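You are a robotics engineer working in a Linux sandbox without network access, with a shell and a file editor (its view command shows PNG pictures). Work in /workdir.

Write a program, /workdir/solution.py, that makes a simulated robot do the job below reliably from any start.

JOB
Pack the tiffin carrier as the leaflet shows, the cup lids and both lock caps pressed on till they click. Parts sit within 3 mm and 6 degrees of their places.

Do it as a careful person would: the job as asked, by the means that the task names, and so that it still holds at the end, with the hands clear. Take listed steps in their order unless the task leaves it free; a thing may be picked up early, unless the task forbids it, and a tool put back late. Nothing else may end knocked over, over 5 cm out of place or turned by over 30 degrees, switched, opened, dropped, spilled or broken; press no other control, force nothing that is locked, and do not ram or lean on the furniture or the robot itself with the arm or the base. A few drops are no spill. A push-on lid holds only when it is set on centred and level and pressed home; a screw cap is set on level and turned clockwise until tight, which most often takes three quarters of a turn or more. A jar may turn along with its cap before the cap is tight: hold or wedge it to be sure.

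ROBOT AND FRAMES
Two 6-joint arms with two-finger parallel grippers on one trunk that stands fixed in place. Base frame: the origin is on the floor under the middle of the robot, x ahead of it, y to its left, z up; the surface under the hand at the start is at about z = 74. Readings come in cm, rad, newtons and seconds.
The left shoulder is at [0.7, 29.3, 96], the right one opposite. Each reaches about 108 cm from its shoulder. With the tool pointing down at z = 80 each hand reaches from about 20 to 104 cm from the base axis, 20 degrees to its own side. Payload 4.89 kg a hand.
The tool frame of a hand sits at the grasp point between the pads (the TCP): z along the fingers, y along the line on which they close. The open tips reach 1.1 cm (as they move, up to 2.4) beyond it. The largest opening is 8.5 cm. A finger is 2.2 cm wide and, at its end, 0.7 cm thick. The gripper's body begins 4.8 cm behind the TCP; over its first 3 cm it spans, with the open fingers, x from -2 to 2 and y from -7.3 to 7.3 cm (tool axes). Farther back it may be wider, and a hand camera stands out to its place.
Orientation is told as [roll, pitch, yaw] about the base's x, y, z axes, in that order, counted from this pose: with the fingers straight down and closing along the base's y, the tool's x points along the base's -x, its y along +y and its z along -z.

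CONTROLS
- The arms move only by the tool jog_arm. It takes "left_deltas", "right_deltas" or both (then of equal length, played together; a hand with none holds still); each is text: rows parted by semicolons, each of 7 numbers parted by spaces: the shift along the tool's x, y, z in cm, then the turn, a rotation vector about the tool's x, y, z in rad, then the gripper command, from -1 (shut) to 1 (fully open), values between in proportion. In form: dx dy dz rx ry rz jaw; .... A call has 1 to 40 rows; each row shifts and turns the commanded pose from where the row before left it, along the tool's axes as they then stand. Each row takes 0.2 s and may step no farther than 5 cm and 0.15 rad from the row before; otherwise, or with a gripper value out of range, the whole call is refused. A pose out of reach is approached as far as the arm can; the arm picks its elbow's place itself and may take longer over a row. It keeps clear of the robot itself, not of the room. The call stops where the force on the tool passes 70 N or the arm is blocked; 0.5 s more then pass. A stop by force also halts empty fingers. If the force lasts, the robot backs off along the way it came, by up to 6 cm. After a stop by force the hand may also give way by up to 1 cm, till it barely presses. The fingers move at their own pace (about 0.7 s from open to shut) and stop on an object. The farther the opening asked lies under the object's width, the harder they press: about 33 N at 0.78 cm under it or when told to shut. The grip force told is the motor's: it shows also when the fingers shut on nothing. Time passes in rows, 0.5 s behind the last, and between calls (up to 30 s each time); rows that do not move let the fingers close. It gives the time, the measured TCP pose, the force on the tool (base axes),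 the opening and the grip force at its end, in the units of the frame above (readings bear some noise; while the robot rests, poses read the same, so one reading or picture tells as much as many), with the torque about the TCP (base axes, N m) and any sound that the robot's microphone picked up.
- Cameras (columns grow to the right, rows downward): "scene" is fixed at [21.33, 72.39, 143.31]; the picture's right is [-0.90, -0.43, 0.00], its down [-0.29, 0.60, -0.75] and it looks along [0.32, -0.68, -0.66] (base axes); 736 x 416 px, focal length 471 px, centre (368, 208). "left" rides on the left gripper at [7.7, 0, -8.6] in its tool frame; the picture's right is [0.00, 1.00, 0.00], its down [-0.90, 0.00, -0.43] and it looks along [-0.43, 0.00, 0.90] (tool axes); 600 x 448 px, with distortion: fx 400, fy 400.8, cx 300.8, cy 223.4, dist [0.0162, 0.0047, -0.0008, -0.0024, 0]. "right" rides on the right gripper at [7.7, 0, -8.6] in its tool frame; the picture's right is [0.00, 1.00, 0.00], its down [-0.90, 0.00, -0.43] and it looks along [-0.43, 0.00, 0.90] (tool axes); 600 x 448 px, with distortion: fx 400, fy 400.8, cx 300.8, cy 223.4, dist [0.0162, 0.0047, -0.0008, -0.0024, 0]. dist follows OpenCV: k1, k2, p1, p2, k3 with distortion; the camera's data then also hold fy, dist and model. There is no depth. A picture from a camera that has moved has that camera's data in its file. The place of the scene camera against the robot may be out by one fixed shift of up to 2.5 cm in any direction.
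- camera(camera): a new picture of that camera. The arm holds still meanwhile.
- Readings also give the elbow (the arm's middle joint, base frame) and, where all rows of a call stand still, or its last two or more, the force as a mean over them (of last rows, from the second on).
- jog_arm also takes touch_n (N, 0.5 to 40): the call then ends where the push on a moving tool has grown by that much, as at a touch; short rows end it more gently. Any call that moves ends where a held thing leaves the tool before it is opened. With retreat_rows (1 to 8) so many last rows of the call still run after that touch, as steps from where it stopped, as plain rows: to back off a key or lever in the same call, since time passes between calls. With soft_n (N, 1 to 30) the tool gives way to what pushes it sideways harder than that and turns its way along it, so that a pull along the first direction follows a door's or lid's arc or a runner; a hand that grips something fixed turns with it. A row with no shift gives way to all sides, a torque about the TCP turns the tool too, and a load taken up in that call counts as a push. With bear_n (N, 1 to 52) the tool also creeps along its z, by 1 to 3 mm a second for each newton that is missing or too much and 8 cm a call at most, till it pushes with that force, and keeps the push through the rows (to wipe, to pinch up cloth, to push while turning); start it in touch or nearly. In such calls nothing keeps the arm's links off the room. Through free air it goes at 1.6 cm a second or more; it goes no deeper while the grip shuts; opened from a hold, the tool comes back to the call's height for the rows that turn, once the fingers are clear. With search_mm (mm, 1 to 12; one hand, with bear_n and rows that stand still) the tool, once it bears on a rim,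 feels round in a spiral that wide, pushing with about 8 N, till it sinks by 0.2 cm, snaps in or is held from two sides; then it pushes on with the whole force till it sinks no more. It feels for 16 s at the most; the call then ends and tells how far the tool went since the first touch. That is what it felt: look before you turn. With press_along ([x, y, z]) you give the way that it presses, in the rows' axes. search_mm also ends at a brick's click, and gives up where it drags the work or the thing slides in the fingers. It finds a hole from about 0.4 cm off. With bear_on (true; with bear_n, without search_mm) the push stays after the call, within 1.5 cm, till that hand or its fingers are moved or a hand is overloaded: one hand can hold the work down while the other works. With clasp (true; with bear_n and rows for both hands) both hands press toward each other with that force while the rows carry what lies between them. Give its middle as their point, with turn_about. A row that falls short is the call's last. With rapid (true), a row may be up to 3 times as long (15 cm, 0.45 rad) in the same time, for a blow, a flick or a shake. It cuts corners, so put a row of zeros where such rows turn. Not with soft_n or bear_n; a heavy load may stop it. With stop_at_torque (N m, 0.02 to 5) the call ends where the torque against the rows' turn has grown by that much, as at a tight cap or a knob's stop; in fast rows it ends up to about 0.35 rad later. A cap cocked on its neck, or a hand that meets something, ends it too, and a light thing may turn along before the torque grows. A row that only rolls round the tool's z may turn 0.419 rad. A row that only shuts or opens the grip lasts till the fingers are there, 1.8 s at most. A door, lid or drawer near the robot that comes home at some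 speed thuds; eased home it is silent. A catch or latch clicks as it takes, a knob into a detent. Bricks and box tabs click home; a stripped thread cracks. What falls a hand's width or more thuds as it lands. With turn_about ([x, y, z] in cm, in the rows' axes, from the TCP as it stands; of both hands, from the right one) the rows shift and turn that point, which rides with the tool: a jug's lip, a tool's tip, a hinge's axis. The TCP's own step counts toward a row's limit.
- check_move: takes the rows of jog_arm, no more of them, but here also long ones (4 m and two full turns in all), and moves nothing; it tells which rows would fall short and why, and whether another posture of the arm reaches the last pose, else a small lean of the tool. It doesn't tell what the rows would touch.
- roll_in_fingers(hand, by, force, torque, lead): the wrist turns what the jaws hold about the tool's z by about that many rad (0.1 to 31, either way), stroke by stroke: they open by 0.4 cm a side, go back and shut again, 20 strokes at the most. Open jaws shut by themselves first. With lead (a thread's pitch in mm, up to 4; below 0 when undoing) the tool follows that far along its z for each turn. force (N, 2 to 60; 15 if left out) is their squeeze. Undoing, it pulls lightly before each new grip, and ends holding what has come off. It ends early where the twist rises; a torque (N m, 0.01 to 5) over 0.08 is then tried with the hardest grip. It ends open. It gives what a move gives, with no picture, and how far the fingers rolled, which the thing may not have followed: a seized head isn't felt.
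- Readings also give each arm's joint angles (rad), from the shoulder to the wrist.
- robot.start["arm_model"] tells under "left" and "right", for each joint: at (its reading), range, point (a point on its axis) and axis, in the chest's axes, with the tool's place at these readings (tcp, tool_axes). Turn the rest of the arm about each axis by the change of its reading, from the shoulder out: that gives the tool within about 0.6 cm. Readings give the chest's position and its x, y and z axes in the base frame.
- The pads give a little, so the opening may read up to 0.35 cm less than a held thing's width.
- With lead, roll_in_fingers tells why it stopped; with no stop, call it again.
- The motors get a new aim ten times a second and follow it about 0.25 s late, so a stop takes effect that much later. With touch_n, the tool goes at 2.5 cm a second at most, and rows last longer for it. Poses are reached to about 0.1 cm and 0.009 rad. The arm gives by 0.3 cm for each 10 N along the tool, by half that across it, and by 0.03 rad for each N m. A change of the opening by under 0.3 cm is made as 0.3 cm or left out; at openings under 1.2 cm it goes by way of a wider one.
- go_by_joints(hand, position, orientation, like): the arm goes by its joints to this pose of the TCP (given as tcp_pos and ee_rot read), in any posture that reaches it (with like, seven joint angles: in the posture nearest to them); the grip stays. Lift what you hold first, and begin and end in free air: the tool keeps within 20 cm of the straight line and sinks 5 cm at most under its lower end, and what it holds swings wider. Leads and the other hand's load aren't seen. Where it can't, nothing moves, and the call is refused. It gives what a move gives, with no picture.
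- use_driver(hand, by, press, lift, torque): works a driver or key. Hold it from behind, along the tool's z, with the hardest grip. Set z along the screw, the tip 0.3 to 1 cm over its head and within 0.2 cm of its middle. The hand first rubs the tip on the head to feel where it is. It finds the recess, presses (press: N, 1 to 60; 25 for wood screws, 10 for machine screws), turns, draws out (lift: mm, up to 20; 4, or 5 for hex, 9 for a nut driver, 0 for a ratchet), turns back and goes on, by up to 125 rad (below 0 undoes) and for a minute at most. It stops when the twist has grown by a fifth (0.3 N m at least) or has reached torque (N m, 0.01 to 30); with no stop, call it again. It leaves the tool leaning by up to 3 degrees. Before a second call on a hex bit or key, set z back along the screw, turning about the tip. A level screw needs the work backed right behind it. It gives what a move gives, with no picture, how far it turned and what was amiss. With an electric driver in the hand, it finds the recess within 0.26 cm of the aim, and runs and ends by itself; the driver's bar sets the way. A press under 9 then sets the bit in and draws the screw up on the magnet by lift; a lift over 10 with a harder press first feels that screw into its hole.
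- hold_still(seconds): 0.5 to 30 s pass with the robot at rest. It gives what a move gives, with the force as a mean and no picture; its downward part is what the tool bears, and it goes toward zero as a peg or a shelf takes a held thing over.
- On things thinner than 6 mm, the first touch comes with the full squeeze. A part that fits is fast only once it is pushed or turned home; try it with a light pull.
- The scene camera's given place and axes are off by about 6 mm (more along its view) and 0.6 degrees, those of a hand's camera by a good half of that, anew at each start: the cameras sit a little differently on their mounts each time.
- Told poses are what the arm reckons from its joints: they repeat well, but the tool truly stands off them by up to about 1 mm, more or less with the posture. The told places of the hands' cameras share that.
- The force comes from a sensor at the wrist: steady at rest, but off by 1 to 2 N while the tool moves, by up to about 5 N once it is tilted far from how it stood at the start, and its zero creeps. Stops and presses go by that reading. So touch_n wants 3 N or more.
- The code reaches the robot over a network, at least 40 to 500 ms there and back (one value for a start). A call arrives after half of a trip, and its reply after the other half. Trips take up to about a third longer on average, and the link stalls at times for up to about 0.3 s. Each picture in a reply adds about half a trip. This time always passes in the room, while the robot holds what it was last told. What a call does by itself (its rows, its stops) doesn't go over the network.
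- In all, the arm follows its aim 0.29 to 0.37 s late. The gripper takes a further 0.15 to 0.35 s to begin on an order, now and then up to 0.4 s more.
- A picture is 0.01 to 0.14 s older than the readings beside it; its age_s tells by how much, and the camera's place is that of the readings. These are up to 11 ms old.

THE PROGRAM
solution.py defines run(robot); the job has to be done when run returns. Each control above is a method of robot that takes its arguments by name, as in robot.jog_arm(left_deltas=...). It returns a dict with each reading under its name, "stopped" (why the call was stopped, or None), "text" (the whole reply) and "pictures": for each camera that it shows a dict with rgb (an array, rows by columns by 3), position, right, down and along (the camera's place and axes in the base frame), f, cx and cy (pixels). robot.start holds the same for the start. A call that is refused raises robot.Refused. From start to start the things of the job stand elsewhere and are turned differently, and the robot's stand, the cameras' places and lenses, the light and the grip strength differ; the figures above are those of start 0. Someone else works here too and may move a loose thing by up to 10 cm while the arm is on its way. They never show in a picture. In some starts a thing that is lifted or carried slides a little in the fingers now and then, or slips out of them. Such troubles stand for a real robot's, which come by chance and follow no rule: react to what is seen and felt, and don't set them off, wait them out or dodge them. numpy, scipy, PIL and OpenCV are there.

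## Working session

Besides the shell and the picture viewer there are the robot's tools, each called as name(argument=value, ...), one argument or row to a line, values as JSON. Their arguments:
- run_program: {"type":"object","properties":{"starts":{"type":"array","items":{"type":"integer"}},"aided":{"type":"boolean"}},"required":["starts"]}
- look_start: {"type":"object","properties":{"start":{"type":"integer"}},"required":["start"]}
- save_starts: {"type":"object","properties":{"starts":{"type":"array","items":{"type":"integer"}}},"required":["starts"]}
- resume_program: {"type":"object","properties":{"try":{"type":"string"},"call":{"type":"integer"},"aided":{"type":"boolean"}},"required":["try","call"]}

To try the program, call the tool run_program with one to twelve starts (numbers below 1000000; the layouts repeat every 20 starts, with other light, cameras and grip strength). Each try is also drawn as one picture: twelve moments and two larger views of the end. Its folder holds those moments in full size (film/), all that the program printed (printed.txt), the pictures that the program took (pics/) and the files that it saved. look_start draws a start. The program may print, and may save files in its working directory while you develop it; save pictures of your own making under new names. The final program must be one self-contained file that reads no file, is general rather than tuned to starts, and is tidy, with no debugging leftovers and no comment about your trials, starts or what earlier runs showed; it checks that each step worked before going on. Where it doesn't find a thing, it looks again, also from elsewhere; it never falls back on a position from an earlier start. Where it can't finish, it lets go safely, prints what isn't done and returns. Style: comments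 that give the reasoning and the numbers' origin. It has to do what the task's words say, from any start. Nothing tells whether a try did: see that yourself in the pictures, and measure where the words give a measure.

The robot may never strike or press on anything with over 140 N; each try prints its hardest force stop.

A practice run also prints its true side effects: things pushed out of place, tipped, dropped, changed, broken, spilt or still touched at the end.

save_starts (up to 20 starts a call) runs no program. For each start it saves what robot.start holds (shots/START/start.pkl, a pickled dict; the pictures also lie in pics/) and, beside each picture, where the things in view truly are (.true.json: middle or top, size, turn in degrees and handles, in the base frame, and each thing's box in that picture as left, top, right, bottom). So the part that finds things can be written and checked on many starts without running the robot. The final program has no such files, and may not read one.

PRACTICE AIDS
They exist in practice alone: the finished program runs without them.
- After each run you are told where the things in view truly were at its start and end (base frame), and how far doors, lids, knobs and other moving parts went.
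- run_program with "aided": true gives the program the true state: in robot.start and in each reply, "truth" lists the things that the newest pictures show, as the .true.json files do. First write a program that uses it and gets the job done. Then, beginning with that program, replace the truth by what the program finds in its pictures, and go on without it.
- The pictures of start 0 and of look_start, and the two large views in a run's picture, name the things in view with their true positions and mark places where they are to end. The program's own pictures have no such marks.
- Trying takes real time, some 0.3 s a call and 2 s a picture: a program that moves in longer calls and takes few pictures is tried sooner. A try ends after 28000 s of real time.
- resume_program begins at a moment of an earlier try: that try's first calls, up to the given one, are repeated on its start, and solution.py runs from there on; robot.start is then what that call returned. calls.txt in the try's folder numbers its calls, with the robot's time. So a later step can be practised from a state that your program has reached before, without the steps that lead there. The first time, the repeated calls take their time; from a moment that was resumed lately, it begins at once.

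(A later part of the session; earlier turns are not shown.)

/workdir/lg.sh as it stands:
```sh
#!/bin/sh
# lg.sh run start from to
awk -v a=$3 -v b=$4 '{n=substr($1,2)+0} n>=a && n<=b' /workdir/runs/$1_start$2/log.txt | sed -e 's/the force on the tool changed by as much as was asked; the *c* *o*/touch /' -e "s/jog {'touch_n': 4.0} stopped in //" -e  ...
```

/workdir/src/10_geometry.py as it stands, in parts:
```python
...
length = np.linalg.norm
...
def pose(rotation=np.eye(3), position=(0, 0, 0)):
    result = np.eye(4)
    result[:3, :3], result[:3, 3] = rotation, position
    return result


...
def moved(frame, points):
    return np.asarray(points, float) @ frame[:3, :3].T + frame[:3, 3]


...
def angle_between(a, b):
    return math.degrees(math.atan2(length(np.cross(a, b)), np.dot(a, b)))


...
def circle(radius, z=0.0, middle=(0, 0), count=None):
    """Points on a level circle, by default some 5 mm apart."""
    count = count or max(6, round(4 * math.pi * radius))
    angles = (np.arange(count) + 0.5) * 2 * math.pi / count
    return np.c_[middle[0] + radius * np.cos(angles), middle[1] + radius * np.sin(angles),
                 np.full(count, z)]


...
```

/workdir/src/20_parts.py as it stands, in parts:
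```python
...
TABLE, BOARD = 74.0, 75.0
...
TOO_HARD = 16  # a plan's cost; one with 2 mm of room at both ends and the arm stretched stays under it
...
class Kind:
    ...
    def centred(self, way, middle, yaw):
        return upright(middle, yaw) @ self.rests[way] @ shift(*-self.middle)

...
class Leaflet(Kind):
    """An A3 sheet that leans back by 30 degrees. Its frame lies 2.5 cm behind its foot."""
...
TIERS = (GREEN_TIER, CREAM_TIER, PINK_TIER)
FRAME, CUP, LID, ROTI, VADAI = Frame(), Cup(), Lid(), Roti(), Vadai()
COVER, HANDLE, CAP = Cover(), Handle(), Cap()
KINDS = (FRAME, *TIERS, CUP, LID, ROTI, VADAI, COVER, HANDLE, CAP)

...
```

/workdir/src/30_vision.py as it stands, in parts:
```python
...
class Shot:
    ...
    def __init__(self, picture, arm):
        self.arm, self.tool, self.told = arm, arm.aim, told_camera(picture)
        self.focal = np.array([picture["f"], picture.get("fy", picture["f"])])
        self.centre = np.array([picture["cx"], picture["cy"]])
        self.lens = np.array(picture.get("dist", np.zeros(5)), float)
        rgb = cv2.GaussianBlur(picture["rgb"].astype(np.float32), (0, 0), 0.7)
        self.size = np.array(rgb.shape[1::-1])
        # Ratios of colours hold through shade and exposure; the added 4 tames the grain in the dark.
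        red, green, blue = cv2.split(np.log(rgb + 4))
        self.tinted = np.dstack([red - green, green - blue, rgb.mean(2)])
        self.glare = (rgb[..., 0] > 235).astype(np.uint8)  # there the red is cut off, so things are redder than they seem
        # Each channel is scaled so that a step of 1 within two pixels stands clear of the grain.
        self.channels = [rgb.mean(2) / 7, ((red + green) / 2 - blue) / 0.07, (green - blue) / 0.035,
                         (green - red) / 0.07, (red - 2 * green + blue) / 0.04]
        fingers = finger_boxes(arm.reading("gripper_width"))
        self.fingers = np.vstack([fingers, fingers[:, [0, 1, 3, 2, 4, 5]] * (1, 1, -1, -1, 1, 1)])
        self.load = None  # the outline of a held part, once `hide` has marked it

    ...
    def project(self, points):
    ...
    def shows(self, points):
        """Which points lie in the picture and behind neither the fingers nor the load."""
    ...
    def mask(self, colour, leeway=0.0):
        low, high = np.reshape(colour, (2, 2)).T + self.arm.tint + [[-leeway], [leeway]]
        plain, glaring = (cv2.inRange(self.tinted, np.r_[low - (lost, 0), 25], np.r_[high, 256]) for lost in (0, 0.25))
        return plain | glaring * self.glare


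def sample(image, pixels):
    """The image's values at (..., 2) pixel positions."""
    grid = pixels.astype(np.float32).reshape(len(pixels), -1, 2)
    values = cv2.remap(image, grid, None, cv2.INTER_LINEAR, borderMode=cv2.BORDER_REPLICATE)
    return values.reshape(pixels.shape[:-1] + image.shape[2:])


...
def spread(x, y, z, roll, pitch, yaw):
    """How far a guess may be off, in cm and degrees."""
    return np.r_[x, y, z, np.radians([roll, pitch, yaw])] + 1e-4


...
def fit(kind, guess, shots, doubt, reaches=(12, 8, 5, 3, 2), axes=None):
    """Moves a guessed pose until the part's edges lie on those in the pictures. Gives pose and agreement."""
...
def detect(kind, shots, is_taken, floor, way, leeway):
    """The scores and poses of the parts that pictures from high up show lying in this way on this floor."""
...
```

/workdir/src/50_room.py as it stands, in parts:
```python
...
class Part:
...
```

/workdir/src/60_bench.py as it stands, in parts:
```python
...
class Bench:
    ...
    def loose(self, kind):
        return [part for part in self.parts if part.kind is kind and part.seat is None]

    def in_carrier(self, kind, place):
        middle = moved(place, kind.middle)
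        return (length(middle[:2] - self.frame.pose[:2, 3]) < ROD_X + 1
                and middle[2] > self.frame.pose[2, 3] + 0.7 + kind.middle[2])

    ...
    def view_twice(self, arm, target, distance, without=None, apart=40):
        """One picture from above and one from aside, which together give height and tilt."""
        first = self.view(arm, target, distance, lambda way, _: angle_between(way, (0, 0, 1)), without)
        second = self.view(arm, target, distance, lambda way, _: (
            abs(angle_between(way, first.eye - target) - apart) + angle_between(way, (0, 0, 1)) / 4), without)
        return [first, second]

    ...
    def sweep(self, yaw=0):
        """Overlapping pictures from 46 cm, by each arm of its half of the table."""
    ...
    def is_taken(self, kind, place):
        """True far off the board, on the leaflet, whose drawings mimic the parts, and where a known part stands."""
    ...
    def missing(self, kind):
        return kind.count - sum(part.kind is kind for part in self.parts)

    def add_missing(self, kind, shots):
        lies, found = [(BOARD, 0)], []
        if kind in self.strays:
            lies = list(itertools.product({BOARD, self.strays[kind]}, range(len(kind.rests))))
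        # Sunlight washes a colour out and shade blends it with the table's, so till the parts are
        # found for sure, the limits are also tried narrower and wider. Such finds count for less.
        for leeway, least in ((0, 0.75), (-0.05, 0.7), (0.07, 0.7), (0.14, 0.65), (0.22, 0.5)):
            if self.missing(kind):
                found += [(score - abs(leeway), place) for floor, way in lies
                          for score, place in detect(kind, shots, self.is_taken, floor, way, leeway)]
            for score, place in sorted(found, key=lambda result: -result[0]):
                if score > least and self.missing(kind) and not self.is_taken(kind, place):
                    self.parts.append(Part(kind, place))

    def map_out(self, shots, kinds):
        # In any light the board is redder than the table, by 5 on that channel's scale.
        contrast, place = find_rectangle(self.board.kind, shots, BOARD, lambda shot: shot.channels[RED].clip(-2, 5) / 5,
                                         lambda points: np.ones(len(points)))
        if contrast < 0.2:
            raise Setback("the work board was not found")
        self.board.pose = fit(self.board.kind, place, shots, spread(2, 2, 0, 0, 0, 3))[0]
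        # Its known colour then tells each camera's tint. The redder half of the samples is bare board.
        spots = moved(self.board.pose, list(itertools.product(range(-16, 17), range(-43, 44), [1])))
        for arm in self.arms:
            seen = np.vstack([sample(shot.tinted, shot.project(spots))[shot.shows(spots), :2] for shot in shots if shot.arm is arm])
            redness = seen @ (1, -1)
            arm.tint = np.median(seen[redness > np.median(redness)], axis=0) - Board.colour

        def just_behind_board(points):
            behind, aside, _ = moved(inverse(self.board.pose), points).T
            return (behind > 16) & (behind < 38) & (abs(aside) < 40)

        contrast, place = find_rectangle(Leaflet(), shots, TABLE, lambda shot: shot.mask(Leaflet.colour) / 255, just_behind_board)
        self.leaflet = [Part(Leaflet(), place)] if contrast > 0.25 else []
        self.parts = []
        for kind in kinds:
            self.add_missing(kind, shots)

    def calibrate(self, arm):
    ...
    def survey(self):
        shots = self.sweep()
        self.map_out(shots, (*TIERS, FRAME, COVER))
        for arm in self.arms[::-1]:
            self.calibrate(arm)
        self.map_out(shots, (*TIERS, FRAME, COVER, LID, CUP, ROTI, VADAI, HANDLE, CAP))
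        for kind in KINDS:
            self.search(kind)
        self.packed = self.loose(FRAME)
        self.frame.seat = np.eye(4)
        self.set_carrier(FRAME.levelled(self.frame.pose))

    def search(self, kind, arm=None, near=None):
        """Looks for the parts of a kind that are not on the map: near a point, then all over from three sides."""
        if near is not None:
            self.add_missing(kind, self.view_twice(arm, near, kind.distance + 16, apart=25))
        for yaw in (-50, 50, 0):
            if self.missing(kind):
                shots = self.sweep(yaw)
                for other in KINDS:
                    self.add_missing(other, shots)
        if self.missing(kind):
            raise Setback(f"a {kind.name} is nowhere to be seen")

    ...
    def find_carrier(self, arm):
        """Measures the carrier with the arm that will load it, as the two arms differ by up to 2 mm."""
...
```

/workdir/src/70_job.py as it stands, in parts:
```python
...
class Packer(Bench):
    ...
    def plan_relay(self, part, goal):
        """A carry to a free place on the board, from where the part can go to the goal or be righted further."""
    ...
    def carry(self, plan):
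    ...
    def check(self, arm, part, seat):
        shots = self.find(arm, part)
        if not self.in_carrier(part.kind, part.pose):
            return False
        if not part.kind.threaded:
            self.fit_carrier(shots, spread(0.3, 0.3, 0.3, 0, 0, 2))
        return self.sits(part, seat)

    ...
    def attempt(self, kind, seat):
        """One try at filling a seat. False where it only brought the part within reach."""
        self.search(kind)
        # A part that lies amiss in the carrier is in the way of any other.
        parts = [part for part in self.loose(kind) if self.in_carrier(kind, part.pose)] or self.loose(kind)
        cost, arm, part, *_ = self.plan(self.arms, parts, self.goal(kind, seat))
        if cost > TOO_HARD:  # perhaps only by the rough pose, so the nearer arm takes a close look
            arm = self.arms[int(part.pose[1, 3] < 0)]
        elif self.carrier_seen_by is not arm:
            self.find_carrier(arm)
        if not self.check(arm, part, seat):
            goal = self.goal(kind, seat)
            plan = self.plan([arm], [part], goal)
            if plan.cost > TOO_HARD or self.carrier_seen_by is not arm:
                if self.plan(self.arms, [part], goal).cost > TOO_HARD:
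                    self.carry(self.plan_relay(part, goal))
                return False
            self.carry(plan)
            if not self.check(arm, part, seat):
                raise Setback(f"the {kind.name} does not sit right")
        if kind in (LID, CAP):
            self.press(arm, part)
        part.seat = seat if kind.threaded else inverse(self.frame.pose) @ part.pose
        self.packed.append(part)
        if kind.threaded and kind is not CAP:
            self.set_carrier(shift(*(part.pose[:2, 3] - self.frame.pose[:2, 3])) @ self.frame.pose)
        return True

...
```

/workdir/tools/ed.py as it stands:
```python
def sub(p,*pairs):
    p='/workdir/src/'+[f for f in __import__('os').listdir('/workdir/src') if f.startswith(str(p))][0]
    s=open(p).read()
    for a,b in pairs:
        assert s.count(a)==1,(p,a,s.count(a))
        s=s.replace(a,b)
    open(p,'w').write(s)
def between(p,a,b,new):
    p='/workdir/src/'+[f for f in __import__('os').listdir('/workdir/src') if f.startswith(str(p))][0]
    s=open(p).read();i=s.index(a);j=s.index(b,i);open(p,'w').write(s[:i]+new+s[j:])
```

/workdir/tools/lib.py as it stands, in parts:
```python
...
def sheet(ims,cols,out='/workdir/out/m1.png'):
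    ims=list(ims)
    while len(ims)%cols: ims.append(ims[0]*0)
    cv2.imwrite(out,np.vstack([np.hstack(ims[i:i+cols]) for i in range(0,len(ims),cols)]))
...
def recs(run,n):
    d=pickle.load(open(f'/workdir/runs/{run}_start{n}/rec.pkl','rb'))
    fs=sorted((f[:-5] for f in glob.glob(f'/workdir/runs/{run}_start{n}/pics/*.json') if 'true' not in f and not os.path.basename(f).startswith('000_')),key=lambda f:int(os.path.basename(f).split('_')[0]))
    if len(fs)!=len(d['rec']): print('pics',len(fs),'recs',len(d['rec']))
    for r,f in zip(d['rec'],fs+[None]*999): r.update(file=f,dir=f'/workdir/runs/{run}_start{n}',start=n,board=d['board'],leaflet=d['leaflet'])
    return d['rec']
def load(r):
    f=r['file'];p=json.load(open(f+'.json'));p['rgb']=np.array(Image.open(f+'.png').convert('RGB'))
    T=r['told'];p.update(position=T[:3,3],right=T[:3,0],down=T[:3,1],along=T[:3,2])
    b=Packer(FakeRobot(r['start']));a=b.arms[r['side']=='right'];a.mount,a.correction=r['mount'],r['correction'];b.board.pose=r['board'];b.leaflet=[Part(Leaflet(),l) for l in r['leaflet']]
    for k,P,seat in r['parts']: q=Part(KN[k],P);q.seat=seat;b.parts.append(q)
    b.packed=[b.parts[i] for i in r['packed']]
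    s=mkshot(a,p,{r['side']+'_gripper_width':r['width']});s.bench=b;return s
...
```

```bash
cd /workdir; ./lg.sh 030 7 0 110 150 | head -30; echo; ./lg.sh 030 192 0 105 150| head -24; echo; ./lg.sh 030 18 60 140 150 | head -50
```

```text
[51 124s] ATTEMPT green tier [0. 0. 1.3]
[51 124s] find_carrier
[55 142s] carrier sc 0.93 n 172 d [0.02 -0.06 -0.09] -0.3 err[-0.03 -0.1 -0.04] tilt 0/0 dyaw 0.0
[59 150s] measure green tier [78.38 31.69 77.49] sc 0.93 tilt 0 err[-0.02 -0.01 -0.11] tilt 0/0 dyaw -0.1
[59 150s] carry left cost 0.8 g0.0 pick 0.0/2.64 put 0.8/2.64 lean 0,0 to [75.07 -3.9 76.21]
[66 170s] picked w 0.43 gf 26.0
[67 178s] jog {} stopped in row 37 (left: the held thing left the tool; the commanded pose is now the tcp [68.27, -3.99, 99.12] F [0.1, -0.5, 0.5] w 0
[74 192s] measure green tier [75.13 -3.98 78.82] sc 0.88 tilt 0 err[0.03 -0.08 -0.08] tilt 0/0 dyaw -0.2
[74 192s] ! carry the green tier slipped out of the fingers
[74 192s] ! attempt the green tier slipped out of the fingers
[74 192s] ATTEMPT green tier [0. 0. 1.3]
[74 192s] find_carrier
[78 202s] carrier sc 0.31 n 172 d [0. 0. 0.] 0.0 err[-0.03 -0.1 -0.04] tilt 0/0 dyaw 0.0
[82 210s] carrier sc 0.42 n 172 d [0. 0. 0.] 0.0 err[-0.03 -0.1 -0.04] tilt 0/0 dyaw 0.0
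[86 219s] carrier sc 0.31 n 172 d [0. 0. 0.] 0.0 err[-0.03 -0.1 -0.04] tilt 0/0 dyaw 0.0
[86 219s] ! find_carrier the carrier was not found
[86 219s] ! attempt the carrier was not found
[86 219s] ATTEMPT green tier [0. 0. 1.3]
[86 219s] find_carrier
[90 229s] carrier sc 0.30 n 172 d [0. 0. 0.] 0.0 err[-0.03 -0.1 -0.04] tilt 0/0 dyaw 0.0
[94 237s] carrier sc 0.42 n 172 d [0. 0. 0.] 0.0 err[-0.03 -0.1 -0.04] tilt 0/0 dyaw 0.0
[98 246s] carrier sc 0.30 n 172 d [0. 0. 0.] 0.0 err[-0.03 -0.1 -0.04] tilt 0/0 dyaw 0.0
[98 246s] ! find_carrier the carrier was not found
[98 246s] ! attempt the carrier was not found
[98 246s] ATTEMPT green tier [0. 0. 1.3]
[98 246s] find_carrier
[102 255s] carrier sc 0.31 n 172 d [0. 0. 0.] 0.0 err[-0.03 -0.1 -0.04] tilt 0/0 dyaw 0.0
[106 264s] carrier sc 0.42 n 172 d [0. 0. 0.] 0.0 err[-0.03 -0.1 -0.04] tilt 0/0 dyaw 0.0
[110 273s] carrier sc 0.31 n 172 d [0. 0. 0.] 0.0 err[-0.03 -0.1 -0.04] tilt 0/0 dyaw 0.0
[110 273s] ! find_carrier the carrier was not found

[51 122s] ATTEMPT green tier [0. 0. 1.3]
[51 122s] find_carrier
[56 148s] carrier sc 0.90 n 172 d [0.09 -0.08 -0.11] -0.3 err[-0.02 -0.03 0.01] tilt 0/0 dyaw 0.2
[60 157s] measure green tier [73.46 30.97 77.55] sc 0.90 tilt 0 err[-0.04 -0.03 -0.05] tilt 0/0 dyaw -0.1
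[60 157s] carry left cost 0.3 g0.0 pick 0.1/2.64 put 0.3/2.64 lean 0,0 to [72.08 -4.63 76.26]
[67 179s] picked w 0.43 gf 41.5
[68 186s] jog {} stopped in row 33 (left: the held thing left the tool; the commanded pose is now the tcp [69.5, 1.58, 99.17] F [-0.1, -0.1, 0.4] w 0.
[75 201s] measure green tier [71.95 -4.64 78.88] sc 0.95 tilt 0 err[-0.05 -0.04 -0.02] tilt 0/0 dyaw -0.5
[75 201s] ! carry the green tier slipped out of the fingers
[75 201s] ! attempt the green tier slipped out of the fingers
[75 201s] ATTEMPT green tier [0. 0. 1.3]
[75 201s] find_carrier
[80 220s] carrier sc 0.36 n 172 d [0. 0. 0.] 0.0 err[-0.02 -0.03 0.01] tilt 0/0 dyaw 0.2
[84 228s] carrier sc 0.42 n 172 d [0. 0. 0.] 0.0 err[-0.02 -0.03 0.01] tilt 0/0 dyaw 0.2
[88 237s] carrier sc 0.32 n 172 d [0. 0. 0.] 0.0 err[-0.02 -0.03 0.01] tilt 0/0 dyaw 0.2
[88 237s] ! find_carrier the carrier was not found
[88 237s] ! attempt the carrier was not found
[88 237s] ATTEMPT green tier [0. 0. 1.3]
[88 237s] find_carrier
[92 246s] carrier sc 0.34 n 172 d [0. 0. 0.] 0.0 err[-0.02 -0.03 0.01] tilt 0/0 dyaw 0.2
[96 254s] carrier sc 0.45 n 172 d [0. 0. 0.] 0.0 err[-0.02 -0.03 0.01] tilt 0/0 dyaw 0.2
[100 263s] carrier sc 0.32 n 172 d [0. 0. 0.] 0.0 err[-0.02 -0.03 0.01] tilt 0/0 dyaw 0.2
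[100 263s] ! find_carrier the carrier was not found
[100 263s] ! attempt the carrier was not found

[61 165s] measure green tier [83. 53.7 77.47] sc 0.96 tilt 0 err[0. -0. -0.13] tilt 0/0 dyaw 0.0
[61 165s] carry left cost 0.5 g0.0 pick 0.0/2.64 put 0.5/2.64 lean 0,0 to [74.52 10.48 76.22]
[68 186s] picked w 0.45 gf 34.4
[71 197s] hold [-0.05 0.05 0.13][-0. -0. -0.3] sc 0.78 was err[-0.07 -0.03 -0.09] tilt 0/0 dyaw -0.1 now err[-0.01 -0.08 -0.22] tilt 0/0 dyaw 0.2
[71 197s] carrier sc 0.91 n 41 d [-0.04 -0.02 -0.] 0.0 err[-0.02 -0.04 -0.03] tilt 0/0 dyaw -0.0
[74 212s] jog {'touch_n': 6.0} stopped in row 36 (left: touch tcp [81.2, 10.6, 81.16] F [-0.2, 0.3, -1.8] w 0.45
[74 212s] left 0.11
[81 226s] measure green tier [74.49 10.55 78.82] sc 0.84 tilt 0 err[-0.01 -0.05 -0.08] tilt 0/0 dyaw 0.1
[81 226s] sits True [0.1 -0.01 -0.01]
[81 226s] ATTEMPT dhal cup [0. -3.29 1.8]
[85 236s] measure dhal cup [65.49 41.49 76.45] sc 0.98 tilt 0 err[-0.01 -0.01 -0.05] tilt 0/0
[85 236s] carry left cost 2.3 g0.0 pick 0.0/6.40 put 2.3/6.40 lean 0,0 to [77.78 10.55 76.72]
[92 256s] picked w 4.88 gf 17.5
[94 264s] hold [-0. 0. -0.07][0. 0. -0.] sc 0.87 was err[-0.08 0.02 -0.06] tilt 0/1 now err[-0.07 0.03 0.02] tilt 0/1
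[94 264s] carrier sc 0.93 n 184 d [0.03 0.01 -0.] 0.1 err[0.02 0.06 -0.03] tilt 0/0 dyaw 0.1
[95 267s] jog {} stopped in row 10 (left: the held thing left the tool; the commanded pose is now the thud tcp [77.88, 10.59, 87.08] F [-0.1, 0.7, -0.
[102 279s] measure dhal cup None
[106 287s] measure dhal cup None
[106 287s] search dhal cup
[110 295s] ! carry the dhal cup was not where it was expected
[110 295s] ! attempt the dhal cup was not where it was expected
[110 295s] ATTEMPT dhal cup [0. -3.29 1.8]
[110 295s] find_carrier
[114 304s] carrier sc 0.81 n 383 d [-0.04 0.02 0.02] 0.2 err[-0.02 0.09 -0.] tilt 0/0 dyaw 0.3
[118 316s] measure dhal cup [73.1 14.28 78.64] sc 0.82 tilt 12 err[0. -0.02 -0.06] tilt 12/12
[118 316s] carrier sc 0.86 n 364 d [0.02 0.01 -0.04] -0.0 err[-0. 0.09 -0.05] tilt 0/0 dyaw 0.3
[118 316s] sits False [3.7 4.67 0.44]
[118 316s] plan_relay
[118 316s] ! plan_relay no hand can bring the dhal cup to its place
[118 316s] ! attempt no hand can bring the dhal cup to its place
[118 316s] ATTEMPT dhal cup [0. -3.29 1.8]
[122 351s] measure dhal cup [73.07 14.26 78.69] sc 0.81 tilt 12 err[-0.03 -0.04 -0.01] tilt 12/12
[122 351s] carrier sc 0.85 n 366 d [-0.02 -0.01 0.02] 0.0 err[-0.02 0.08 -0.03] tilt 0/0 dyaw 0.3
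[122 351s] sits False [3.69 4.67 0.47]
[122 351s] ATTEMPT dhal cup [0. -3.29 1.8]
[122 351s] find_carrier
[126 361s] carrier sc 0.83 n 400 d [0.02 0. -0.01] -0.0 err[-0. 0.09 -0.04] tilt 0/0 dyaw 0.3
[130 375s] measure dhal cup [73.09 14.29 78.65] sc 0.82 tilt 12 err[-0.01 -0.01 -0.05] tilt 12/12
[130 375s] carrier sc 0.85 n 366 d [-0. 0.01 0.] 0.0 err[-0.01 0.1 -0.04] tilt 0/0 dyaw 0.3
[130 375s] sits False [3.7 4.67 0.44]
[130 375s] carry left cost 11.6 g2.0 pick 5.8/5.90 put 3.8/6.40 lean 18,24 to [77.78 10.62 76.71]
[138 399s] picked w 4.96 gf 17.2
[140 407s] hold [0.02 0. 0.06][0. 0. 0.] sc 0.82 was err[0.06 -0.05 -0.03] tilt 0/1 now err[0.06 -0.05 -0.1] tilt 0/1
[140 407s] carrier sc 0.93 n 98 d [0.01 0.01 -0.] 0.0 err[0. 0.11 -0.04] tilt 0/0 dyaw 0.3
```

```bash
cd /workdir; export OMP_NUM_THREADS=1 OPENBLAS_NUM_THREADS=1; python tools/c3.py 1 0 0 0 030; python - <<'E'
exec(open('/workdir/tools/lib.py').read())
R=recs('030',134);ims=[]
for r in R[:6]: ims.append(load(r).rgb[:,:,::-1])
sheet(ims,3)
E
```

```text
030/134 ['MISS cup lidx2']
8 contrast board, leaflet, tints, time
 [[ 0.57  0.4  -0.02 -0.01 -0.05 -0.02  8.58]
 [ 0.68  0.45  0.01  0.04  0.03  0.01 10.82]
 [ 0.76  0.51  0.18  0.13  0.12  0.09 15.19]]
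```

View /workdir/out/m1.png

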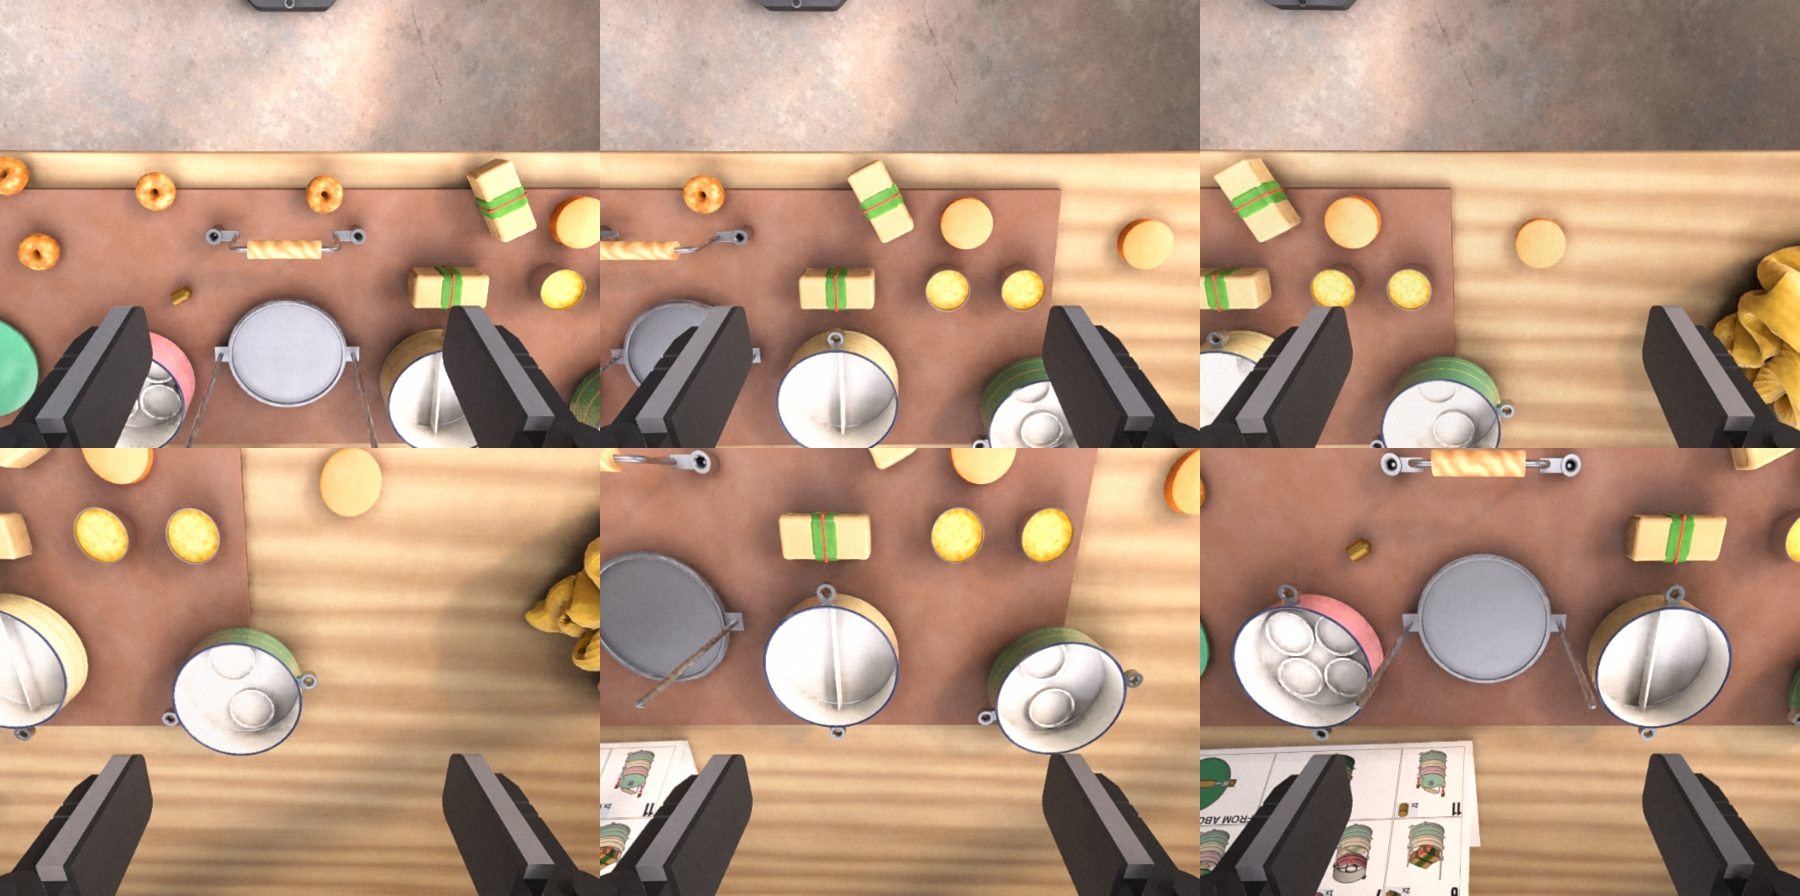

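```bash
cd /workdir; export OMP_NUM_THREADS=1 OPENBLAS_NUM_THREADS=1; cat > tools/k5.py <<'E'
exec(open('/workdir/tools/lib.py').read())
R=recs('030',134);S=[load(r) for r in R[:12]+R[24:]]
for s,r in zip(S,R[:12]+R[24:]): s.arm.mount,s.arm.correction=[(q['mount'],q['correction']) for q in R if q['side']==r['side']][-1]
for c in ((63.2,33.6,75.8),(66,54.8,74.8)):
    P=LID.centred(0,c,0)
    for i,s in enumerate(S):
        if s.shows(moved(P,LID.body)).mean()>.95:
            f=lambda r,z:np.median(sample(s.tinted,s.project(moved(P,circle(r,z)))),0)
            print(i,np.median(sample(s.rgb.astype(np.float32),s.project(moved(P,circle(2,1.6)))),0),f(2,1.6),f(3.6,0),'score %.2f'%fit(LID,P,[s],spread(.3,.3,.1,0,0,0),(3,2))[1])
    print()
E
python tools/k5.py
```

```text
1 [254.61 222.69 151.59] [  0.13   0.37 209.5 ] [  0.39   0.17 116.89] score 0.50
2 [250.15 220.23 158.34] [  0.12   0.33 209.49] [  0.37   0.17 119.72] score 0.69
13 [254.8  233.26 158.26] [  0.08   0.37 215.06] [  0.39   0.16 122.56] score 0.51
14 [254.74 224.21 160.13] [  0.13   0.34 212.2 ] [  0.37   0.17 133.31] score 0.74
15 [254.46 249.34 170.44] [  0.02   0.37 224.36] [  0.36   0.17 157.97] score 0.83
25 [254.43 227.66 154.  ] [  0.11   0.38 211.64] [  0.39   0.17 117.24] score 0.50
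26 [254.28 253.62 184.01] [  0.     0.32 231.08] [  0.37   0.16 135.85] score 0.63
28 [254.3  251.22 174.44] [  0.02   0.35 225.65] [  0.37   0.16 133.08] score 0.59
29 [254.56 205.19 110.69] [  0.21   0.62 191.12] [  0.35   0.17 116.13] score 0.91
37 [254.72 225.98 157.7 ] [  0.12   0.36 212.68] [  0.38   0.17 112.88] score 0.52
38 [254.7  248.5  179.68] [  0.02   0.32 227.92] [  0.37   0.18 134.85] score 0.66

1 [254.58 224.08 150.86] [  0.12   0.38 209.74] [  0.23   0.27 178.07] score 0.49
2 [249.81 211.85 146.82] [  0.15   0.35 202.88] [  0.23   0.25 169.91] score 0.51
3 [254.53 226.18 161.24] [  0.11   0.34 213.08] [  0.23   0.25 177.36] score 0.40
14 [254.24 226.   157.98] [  0.12   0.35 212.84] [  0.23   0.25 174.6 ] score 0.48
15 [254.41 253.34 185.05] [  0.     0.32 230.91] [  0.21   0.25 205.21] score 0.57
25 [254.86 225.7  152.19] [  0.12   0.38 210.8 ] [  0.23   0.27 177.34] score 0.50
26 [254.5  248.41 174.33] [  0.02   0.35 225.27] [  0.22   0.26 195.76] score 0.43
27 [254.25 228.45 156.5 ] [  0.11   0.37 212.53] [  0.22   0.26 185.5 ] score 0.49
28 [254.58 248.3  168.12] [  0.03   0.37 222.7 ] [  0.21   0.25 198.46] score 0.49
37 [254.55 229.13 158.13] [  0.11   0.37 213.77] [  0.22   0.27 180.59] score 0.46
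38 [254.44 244.27 172.59] [  0.04   0.34 223.66] [  0.22   0.25 192.69] score 0.47
39 [254.47 235.81 168.05] [  0.07   0.33 219.62] [  0.23   0.24 184.8 ] score 0.40
```

```bash
cd /workdir; export OMP_NUM_THREADS=1 OPENBLAS_NUM_THREADS=1
python - <<'E'
exec(open('tools/ed.py').read())
sub(30,("""        self.glare = (rgb[..., 0] > 235).astype(np.uint8)  # there the red is cut off, so things are redder than they seem
""","""        # Where the red nears the top of its range, orange things are washed out by about this much.
        self.glare = 0.3 * np.clip((rgb[..., 0] - 220) / 30, 0, 1)
"""),
("((red + green) / 2 - blue) / 0.07,","((red + green) / 2 - blue + self.glare) / 0.07,"),
("""        plain, glaring = (cv2.inRange(self.tinted, np.r_[low - (lost, 0), 25], np.r_[high, 256]) for lost in (0, 0.25))
        return plain | glaring * self.glare
""","""        warmer, yellower, light = cv2.split(self.tinted)
        return np.uint8((warmer + self.glare > low[0]) & (warmer < high[0]) & (light > 25)
                        & (yellower + self.glare / 2 > low[1]) & (yellower < high[1]))
"""))
between(60,"    def add_missing","    def map_out",'''    def add_missing(self, kinds, shots):
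        """Puts on the map what the pictures show of these kinds.

        Sunlight washes a colour out and shade blends it with the table's, so till the parts are
        found for sure, the limits are also tried narrower and wider. Such finds count for less.
        """
        found = collections.defaultdict(list)
        for (leeway, least), kind in itertools.product(((0, 0.75), (-0.05, 0.7), (0.07, 0.7), (0.14, 0.65), (0.22, 0.5)), kinds):
            lies = itertools.product({BOARD, self.strays[kind]}, range(len(kind.rests))) if kind in self.strays else [(BOARD, 0)]
            if self.missing(kind):
                found[kind] += [(score - abs(leeway), place) for floor, way in lies
                                for score, place in detect(kind, shots, self.is_taken, floor, way, leeway)]
            for score, place in sorted(found[kind], key=lambda result: -result[0]):
                if score > least and self.missing(kind) and not self.is_taken(kind, place):
                    self.parts.append(Part(kind, place))

''')
sub(60,("""        for kind in kinds:
            self.add_missing(kind, shots)
""","""        self.add_missing(kinds, shots)
"""),
("self.add_missing(kind, self.view_twice(","self.add_missing([kind], self.view_twice("),
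("""                shots = self.sweep(yaw)
                for other in KINDS:
                    self.add_missing(other, shots)
""","""                self.add_missing(KINDS, self.sweep(yaw))
"""),
("shot.mask(Leaflet.colour) / 255,","shot.mask(Leaflet.colour),"),
("(*TIERS, FRAME, COVER, LID, CUP, ROTI, VADAI, HANDLE, CAP))","KINDS)"))
sub(20,("KINDS = (FRAME, *TIERS, CUP, LID, ROTI, VADAI, COVER, HANDLE, CAP)","KINDS = (*TIERS, FRAME, COVER, LID, CUP, ROTI, VADAI, HANDLE, CAP)  # the big ones first, as they rule out places"))
between(70,"        # A part that lies amiss in the carrier is","            self.carry(plan)\n",'''        # A part that lies amiss in the carrier is in the way of any other, and a wide one hides the carrier.
        amiss = [part for part in self.loose(kind) if self.in_carrier(kind, part.pose)]
        hidden = amiss and kind in (*TIERS, COVER)
        cost, arm, part, *_ = self.plan(self.arms, amiss or self.loose(kind), self.goal(kind, seat))
        if cost > TOO_HARD:  # perhaps only by the rough pose, so the nearer arm takes a close look
            arm = self.arms[int(part.pose[1, 3] < 0)]
        elif self.carrier_seen_by is not arm and not hidden:
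            self.find_carrier(arm)
        if not self.check(arm, part, seat):
            goal = self.goal(kind, seat)
            plan = self.plan([arm], [part], goal)
            if plan.cost > TOO_HARD or self.carrier_seen_by is not arm:
                if hidden or self.plan(self.arms, [part], goal).cost > TOO_HARD:
                    self.carry(self.plan_relay(part, goal))
                return False
''')
E
python tools/k5.py | awk '{print $NF}' | tr '\n' ' '; python tools/c3.py 1 0 0 0 030 024; ./lg.sh 030 158 0 999 | grep -B12 -A8 "sit right" | cut -c1-150
```

```text
0.90 0.78 0.92 0.83 0.97 0.91 0.98 0.98 0.92 0.90 0.96  0.66 0.97 0.82 0.82 0.65 0.57 0.53 0.66 0.49 0.64 0.63 0.69  20 contrast board, leaflet, tints, time
 [[ 0.57  0.4  -0.04 -0.03 -0.05 -0.06  7.4 ]
 [ 0.68  0.46  0.    0.02  0.01  0.01  9.01]
 [ 0.76  0.53  0.18  0.13  0.12  0.09 14.09]]
[464 1130s] holds False asked 4.21 4.22 0.1
[469 1137s] holds False asked 4.15 4.16 0.5
[474 1143s] holds True asked 4.09 4.06 1.1
[476 1146s] hold [0.04 -0.04 0.66][-0. 0. 0.] sc 0.88 was err[0.31 -0.2 0.22] tilt 17/6 now err[0.32 -0.14 -0.44] tilt 17/6
[476 1146s] picked w 4.06 gf 0.8
[478 1152s] hold [0. 0.01 0.02][0. 0. 0.] sc 0.75 was err[0.11 -0.21 -0.52] tilt 0/12 now err[0.11 -0.2 -0.55] tilt 0/12
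[478 1152s] carrier sc 0.92 n 51 d [-0.06 -0. 0.] -0.2 err[-0.16 0.09 0.03] tilt 0/0 dyaw -0.0
[480 1154s] hold [0.01 0. -0.01][0. 0. 0.] sc 0.78 was err[0.05 -0.18 -0.58] tilt 0/11 now err[0.04 -0.18 -0.58] tilt 0/11
[480 1154s] carrier sc 0.93 n 50 d [0.02 -0.01 0.] 0.0 err[-0.14 0.08 0.03] tilt 0/0 dyaw 0.0
[489 1175s] measure vadai [71.48 13.3 87.25] sc 0.77 tilt 0 err[-0.12 -0.1 -0.05] tilt 0/0
[489 1175s] carrier sc 0.86 n 150 d [-0. 0.02 0.04] -0.1 err[-0.14 0.1 0.07] tilt 0/0 dyaw -0.1
[489 1175s] sits False [0.09 0.27 -0.07]
[489 1175s] ! attempt the vadai does not sit right
[489 1175s] ATTEMPT vadai [2.61 2.61 11.2]
[493 1185s] measure vadai [71.49 13.32 87.23] sc 0.78 tilt 0 err[-0.11 -0.08 -0.07] tilt 0/0
[493 1185s] carrier sc 0.84 n 129 d [-0. 0.02 -0.01] -0.1 err[-0.15 0.12 0.06] tilt 0/0 dyaw -0.2
[493 1185s] sits True [0.08 0.27 -0.09]
[493 1185s] ATTEMPT cover [0. 0. 15.3]
[493 1185s] find_carrier
[498 1204s] carrier sc 0.92 n 208 d [-0.09 -0.14 0.19] 0.7 err[-0.24 -0.02 0.25] tilt 0/0 dyaw 0.4
[502 1214s] measure cover [79.36 -25.43 76.77] sc 0.97 tilt 0 err[-0.14 -0.13 0.17] tilt 0/0
```

```bash
cd /workdir; export OMP_NUM_THREADS=1 OPENBLAS_NUM_THREADS=1
cat tools/t14.py | head -30; grep -h -A2 "measure vadai" runs/020_*/log.txt runs/024_*/log.txt runs/030_*/log.txt | grep sits | sed 's/.*sits//' | tr -d '[]' | awk '{d=sqrt($2*$2+$3*$3); if (d<1) print d}' | sort -n | awk '{a[NR]=$1} END{print NR, a[int(NR*.5)],a[int(NR*.75)],a[int(NR*.9)],a[int(NR*.95)],a[NR]}'; grep -h -o "heard.*" -m1 runs/030_start158/calls.txt | head -2; ls runs/030_start158; tail -5 runs/030_start158/printed.txt
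```

```text
exec(open('/workdir/tools/lib.py').read())
run=sys.argv[1];name=sys.argv[2];k=KN[name]
for n in map(int,sys.argv[3:]):
    R=recs(run,n)
    for i,r in enumerate(R[:-2]):
        if r['load']==name and 'hover' in r['where'] and not R[i+1]['load']:
            q=R[i+2];tool=r['told']@inverse(r['mount']);m=moved(tool@r['hold'],k.middle)
            def tr(rr):
                c=[t for t in rr['truth'] if TN[name] in t['name']];return min(c,key=lambda t:length((m-t['centre'])[:2])) if c else None
            a,b=tr(r),tr(q);top=[p for p in (r['parts'][j] for j in r['packed']) if 'tier' in p[0]][-1]
            T=[t for t in q['truth']+r['truth'] if TN[top[0]] in t['name']]
            if not(a and b and T): continue
            F=r['parts'][r['packed'][0]][1];Ft=upright(T[0]['centre'],yaw_of(F)+((T[0]['yaw']-yaw_of(F)+45)%90-45));l=moved(inverse(Ft),b['centre'])
            seats=np.array({'vadai':VADAI_SEATS,'roti parcel':[(0,2.47),(0,-2.47)]}.get(name,CUP_SEATS));s=seats[length(seats-l[:2],axis=1).argmin()];e=Ft[:2,:2]@(l[:2]-s)
            ax,ay=unit(tool[:2,0]),unit(tool[:2,1]);d=(np.array(b['centre'])-a['centre'])[:2];out=Ft[:2,:2]@unit(s)
            print(n,r['n'],f"lean {math.degrees(math.asin(tool[2,0])):.0f} final err tool xy {e@ax:+.2f} {e@ay:+.2f} |{length(e):.2f}| moved since hover {d@ax:+.2f} {d@ay:+.2f} outward {out@ax:+.1f} {out@ay:+.1f} tilt {a['tilt']} {b['tilt']}")
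112 0.102956 0.164924 0.208806 0.251794 0.284605
calls.txt
film
film.png
log.txt
pics
printed.txt
rec.pkl
solution.py
Trying again: the vadai does not sit right.
The tiffin carrier is packed.
```

```bash
cd /workdir; export OMP_NUM_THREADS=1 OPENBLAS_NUM_THREADS=1
python - <<'E'
exec(open('tools/ed.py').read())
between(70,"        if kind is CAP:  # till it is pressed","    def check(self",'''        limit = 0.5 if kind.threaded else 0.28  # rods hold what is threaded on them, and the frame may have given a little
        if kind is CAP:  # till it is pressed, it may lean on its rod by twice as much
            swing = angle_between(part.pose[:3, 0], goal[:3, 0]) / 2
        elif kind is VADAI:  # down in its ring it can only lie flat and 2.7 mm off, and its outline hardly tells a tilt
            swing, limit = 0, 0.31
        elif kind.spin < 180:
            swing = angle_between(part.pose[:3, 2], goal[:3, 2])
        return length(off[:2]) < limit and abs(off[2]) < 0.4 and swing < 5

''')
E
cat > tools/k6.py <<'E'
# crops of all pictures that show a fallen part: k6.py name mintilt half runs...
exec(open('/workdir/tools/lib.py').read())
name,mt,half=sys.argv[1],float(sys.argv[2]),float(sys.argv[3]);ims=[]
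for a in sys.argv[4:]:
    run,n,lo,hi=a.split(':')
    for r in recs(run,int(n)):
        T=[t for t in r['truth'] if name in t['name'] and t['tilt']>mt]
        if T and int(lo)<=r['n']<=int(hi) and r['file'] and not r['load']:
            s=load(r);p=np.array([T[0]['centre']]);d=length(s.eye-p[0])
            if not s.shows(p)[0]: continue
            c=s.project(p)[0];S=240;h=half*400/d;k=S/2/h;M=np.array([[k,0,S/2-k*c[0]],[0,k,S/2-k*c[1]]]);im=cv2.warpAffine(s.rgb[:,:,::-1],M,(S,S),flags=cv2.INTER_CUBIC)
            cv2.putText(im,f"{run}/{n}:{r['n']} d{d:.0f} t{T[0]['tilt']}",(3,14),0,.5,(0,255,255));ims.append(im)
print(len(ims));sheet(ims[:30],6)
E
python tools/k6.py dhal 40 5 023:0:68:76 023:0:328:336 023:10:67:75 023:13:288:296 020:7:93:103 023:1:266:274 023:10:345:353
```

```text
35
```

View /workdir/out/m1.png

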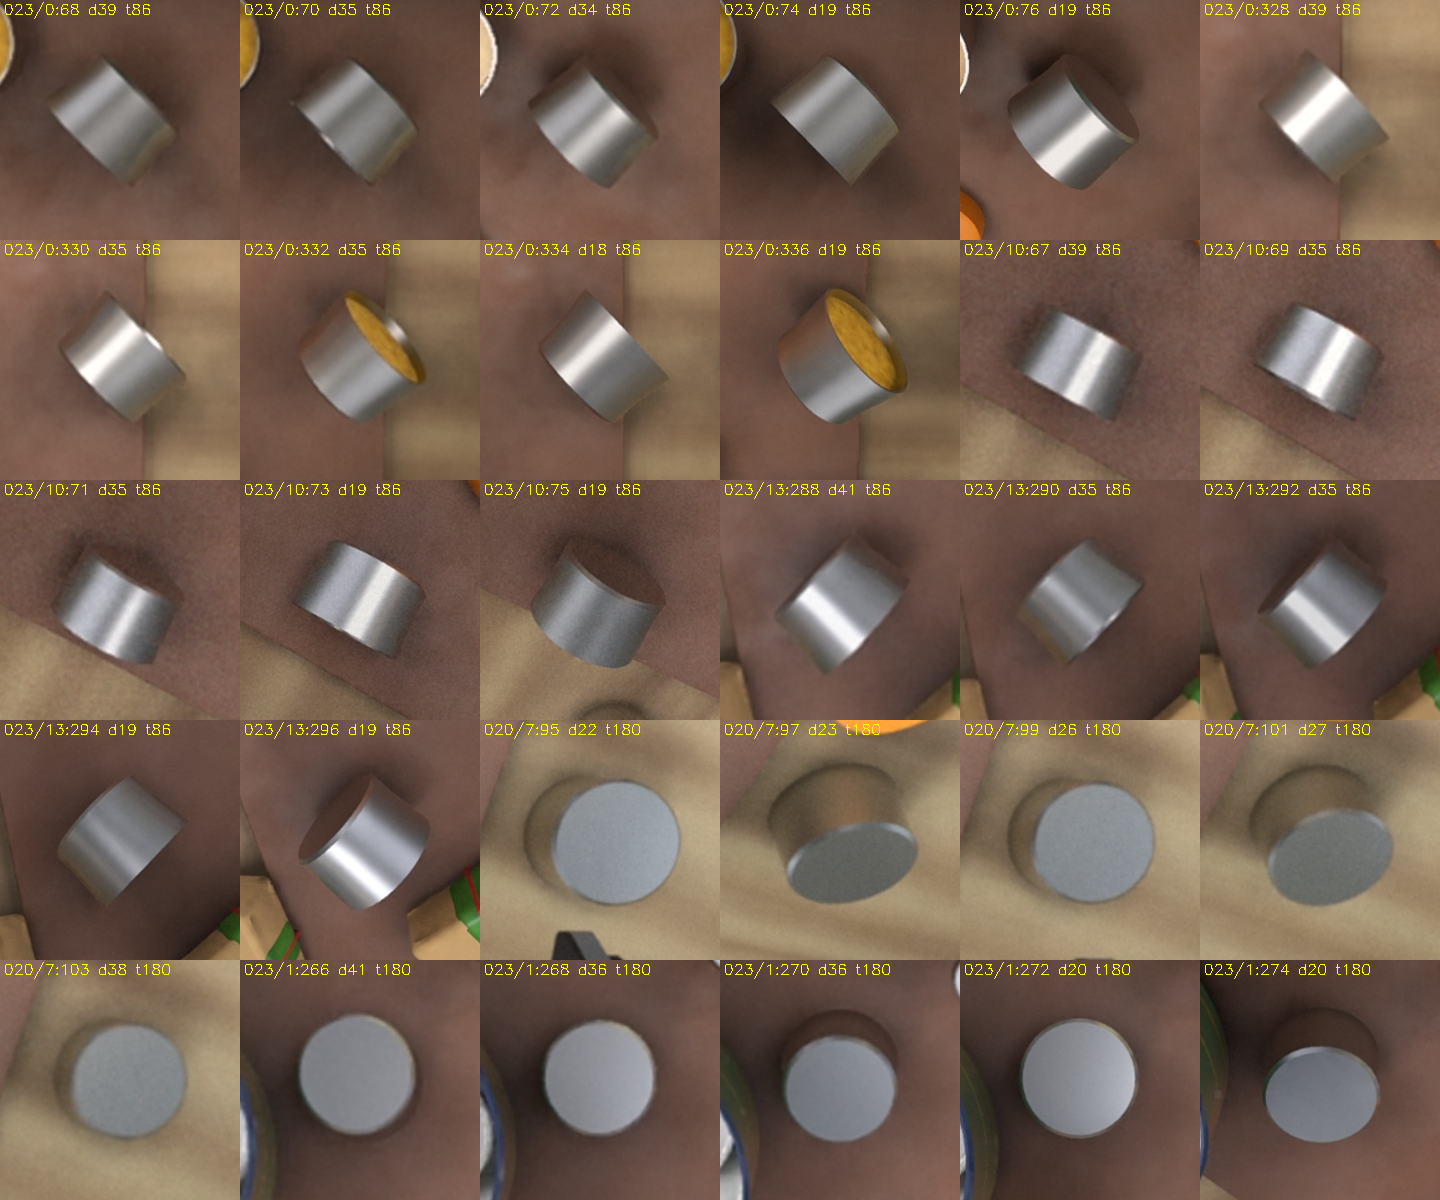

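```bash
cd /workdir; for f in runs/019_*/log.txt runs/020_*/log.txt runs/024_*/log.txt runs/030_*/log.txt; do awk -v f=$(echo $f | cut -d/ -f2) '/ATTEMPT/{k=$4" "$5} /picked/{held=1} /left the tool/&&held{s=$0; sub(/.*tcp/,"",s); sub(/F.*/,"",s); th=($0~/thud/)?"thud":""; pend=1; line=f" "k" "s" "th} /measure/{ if(pend && $0!~/None/){m=$0; sub(/.*measure/,"",m); sub(/err\[.*\]/,"",m); print line, "->", m; pend=0} held=0}' $f; done | tr -s ' ' | cut -c1-150
```

```text
019_start11 cup lid [57.0, 30.3, 99.64] thud -> cup lid [60.73 28.32 75.2 ] sc 0.70 tilt 6 tilt 6/180
020_start2 cover [ [83.56, -22.58, 102.65] thud -> cover [ 84.04 -27.24 76.76] sc 0.98 tilt 0 tilt 0/0
020_start7 dhal cup [65.33, 35.5, 95.46] thud -> dhal cup [65.5 26.95 76.36] sc 0.90 tilt 0 tilt 0/0
024_start11 lock cap [54.73, -2.87, 82.69] -> lock cap [ 62.26 -19.09 76.18] sc 0.79 tilt 0 
024_start11 lock cap [56.77, 1.06, 89.91] thud -> lock cap [46.79 -1.09 74.95] sc 0.90 tilt 0 
024_start14 lock cap [61.68, 0.78, 97.38] thud -> lock cap [58.12 -2.39 74.81] sc 0.90 tilt 0 
024_start40 lock cap [61.04, -50.44, 94.82] thud -> lock cap [ 55.48 -40.9 75.74] sc 0.93 tilt 0 
030_start11 lock cap [62.2, -20.05, 103.1] thud -> lock cap [ 48.08 -14.05 74.95] sc 0.92 tilt 0 
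030_start18 dhal cup [77.88, 10.59, 87.08] thud -> dhal cup [73.1 14.28 78.64] sc 0.82 tilt 12 tilt 12/12
030_start18 lock cap [69.09, -17.33, 103.45] thud -> lock cap [51.28 -7.5 75.02] sc 0.95 tilt 90 
030_start192 green tier [69.5, 1.58, 99.17] -> green tier [71.95 -4.64 78.88] sc 0.95 tilt 0 tilt 0/0 dyaw -0.5
030_start7 green tier [68.27, -3.99, 99.12] -> green tier [75.13 -3.98 78.82] sc 0.88 tilt 0 tilt 0/0 dyaw -0.2
```

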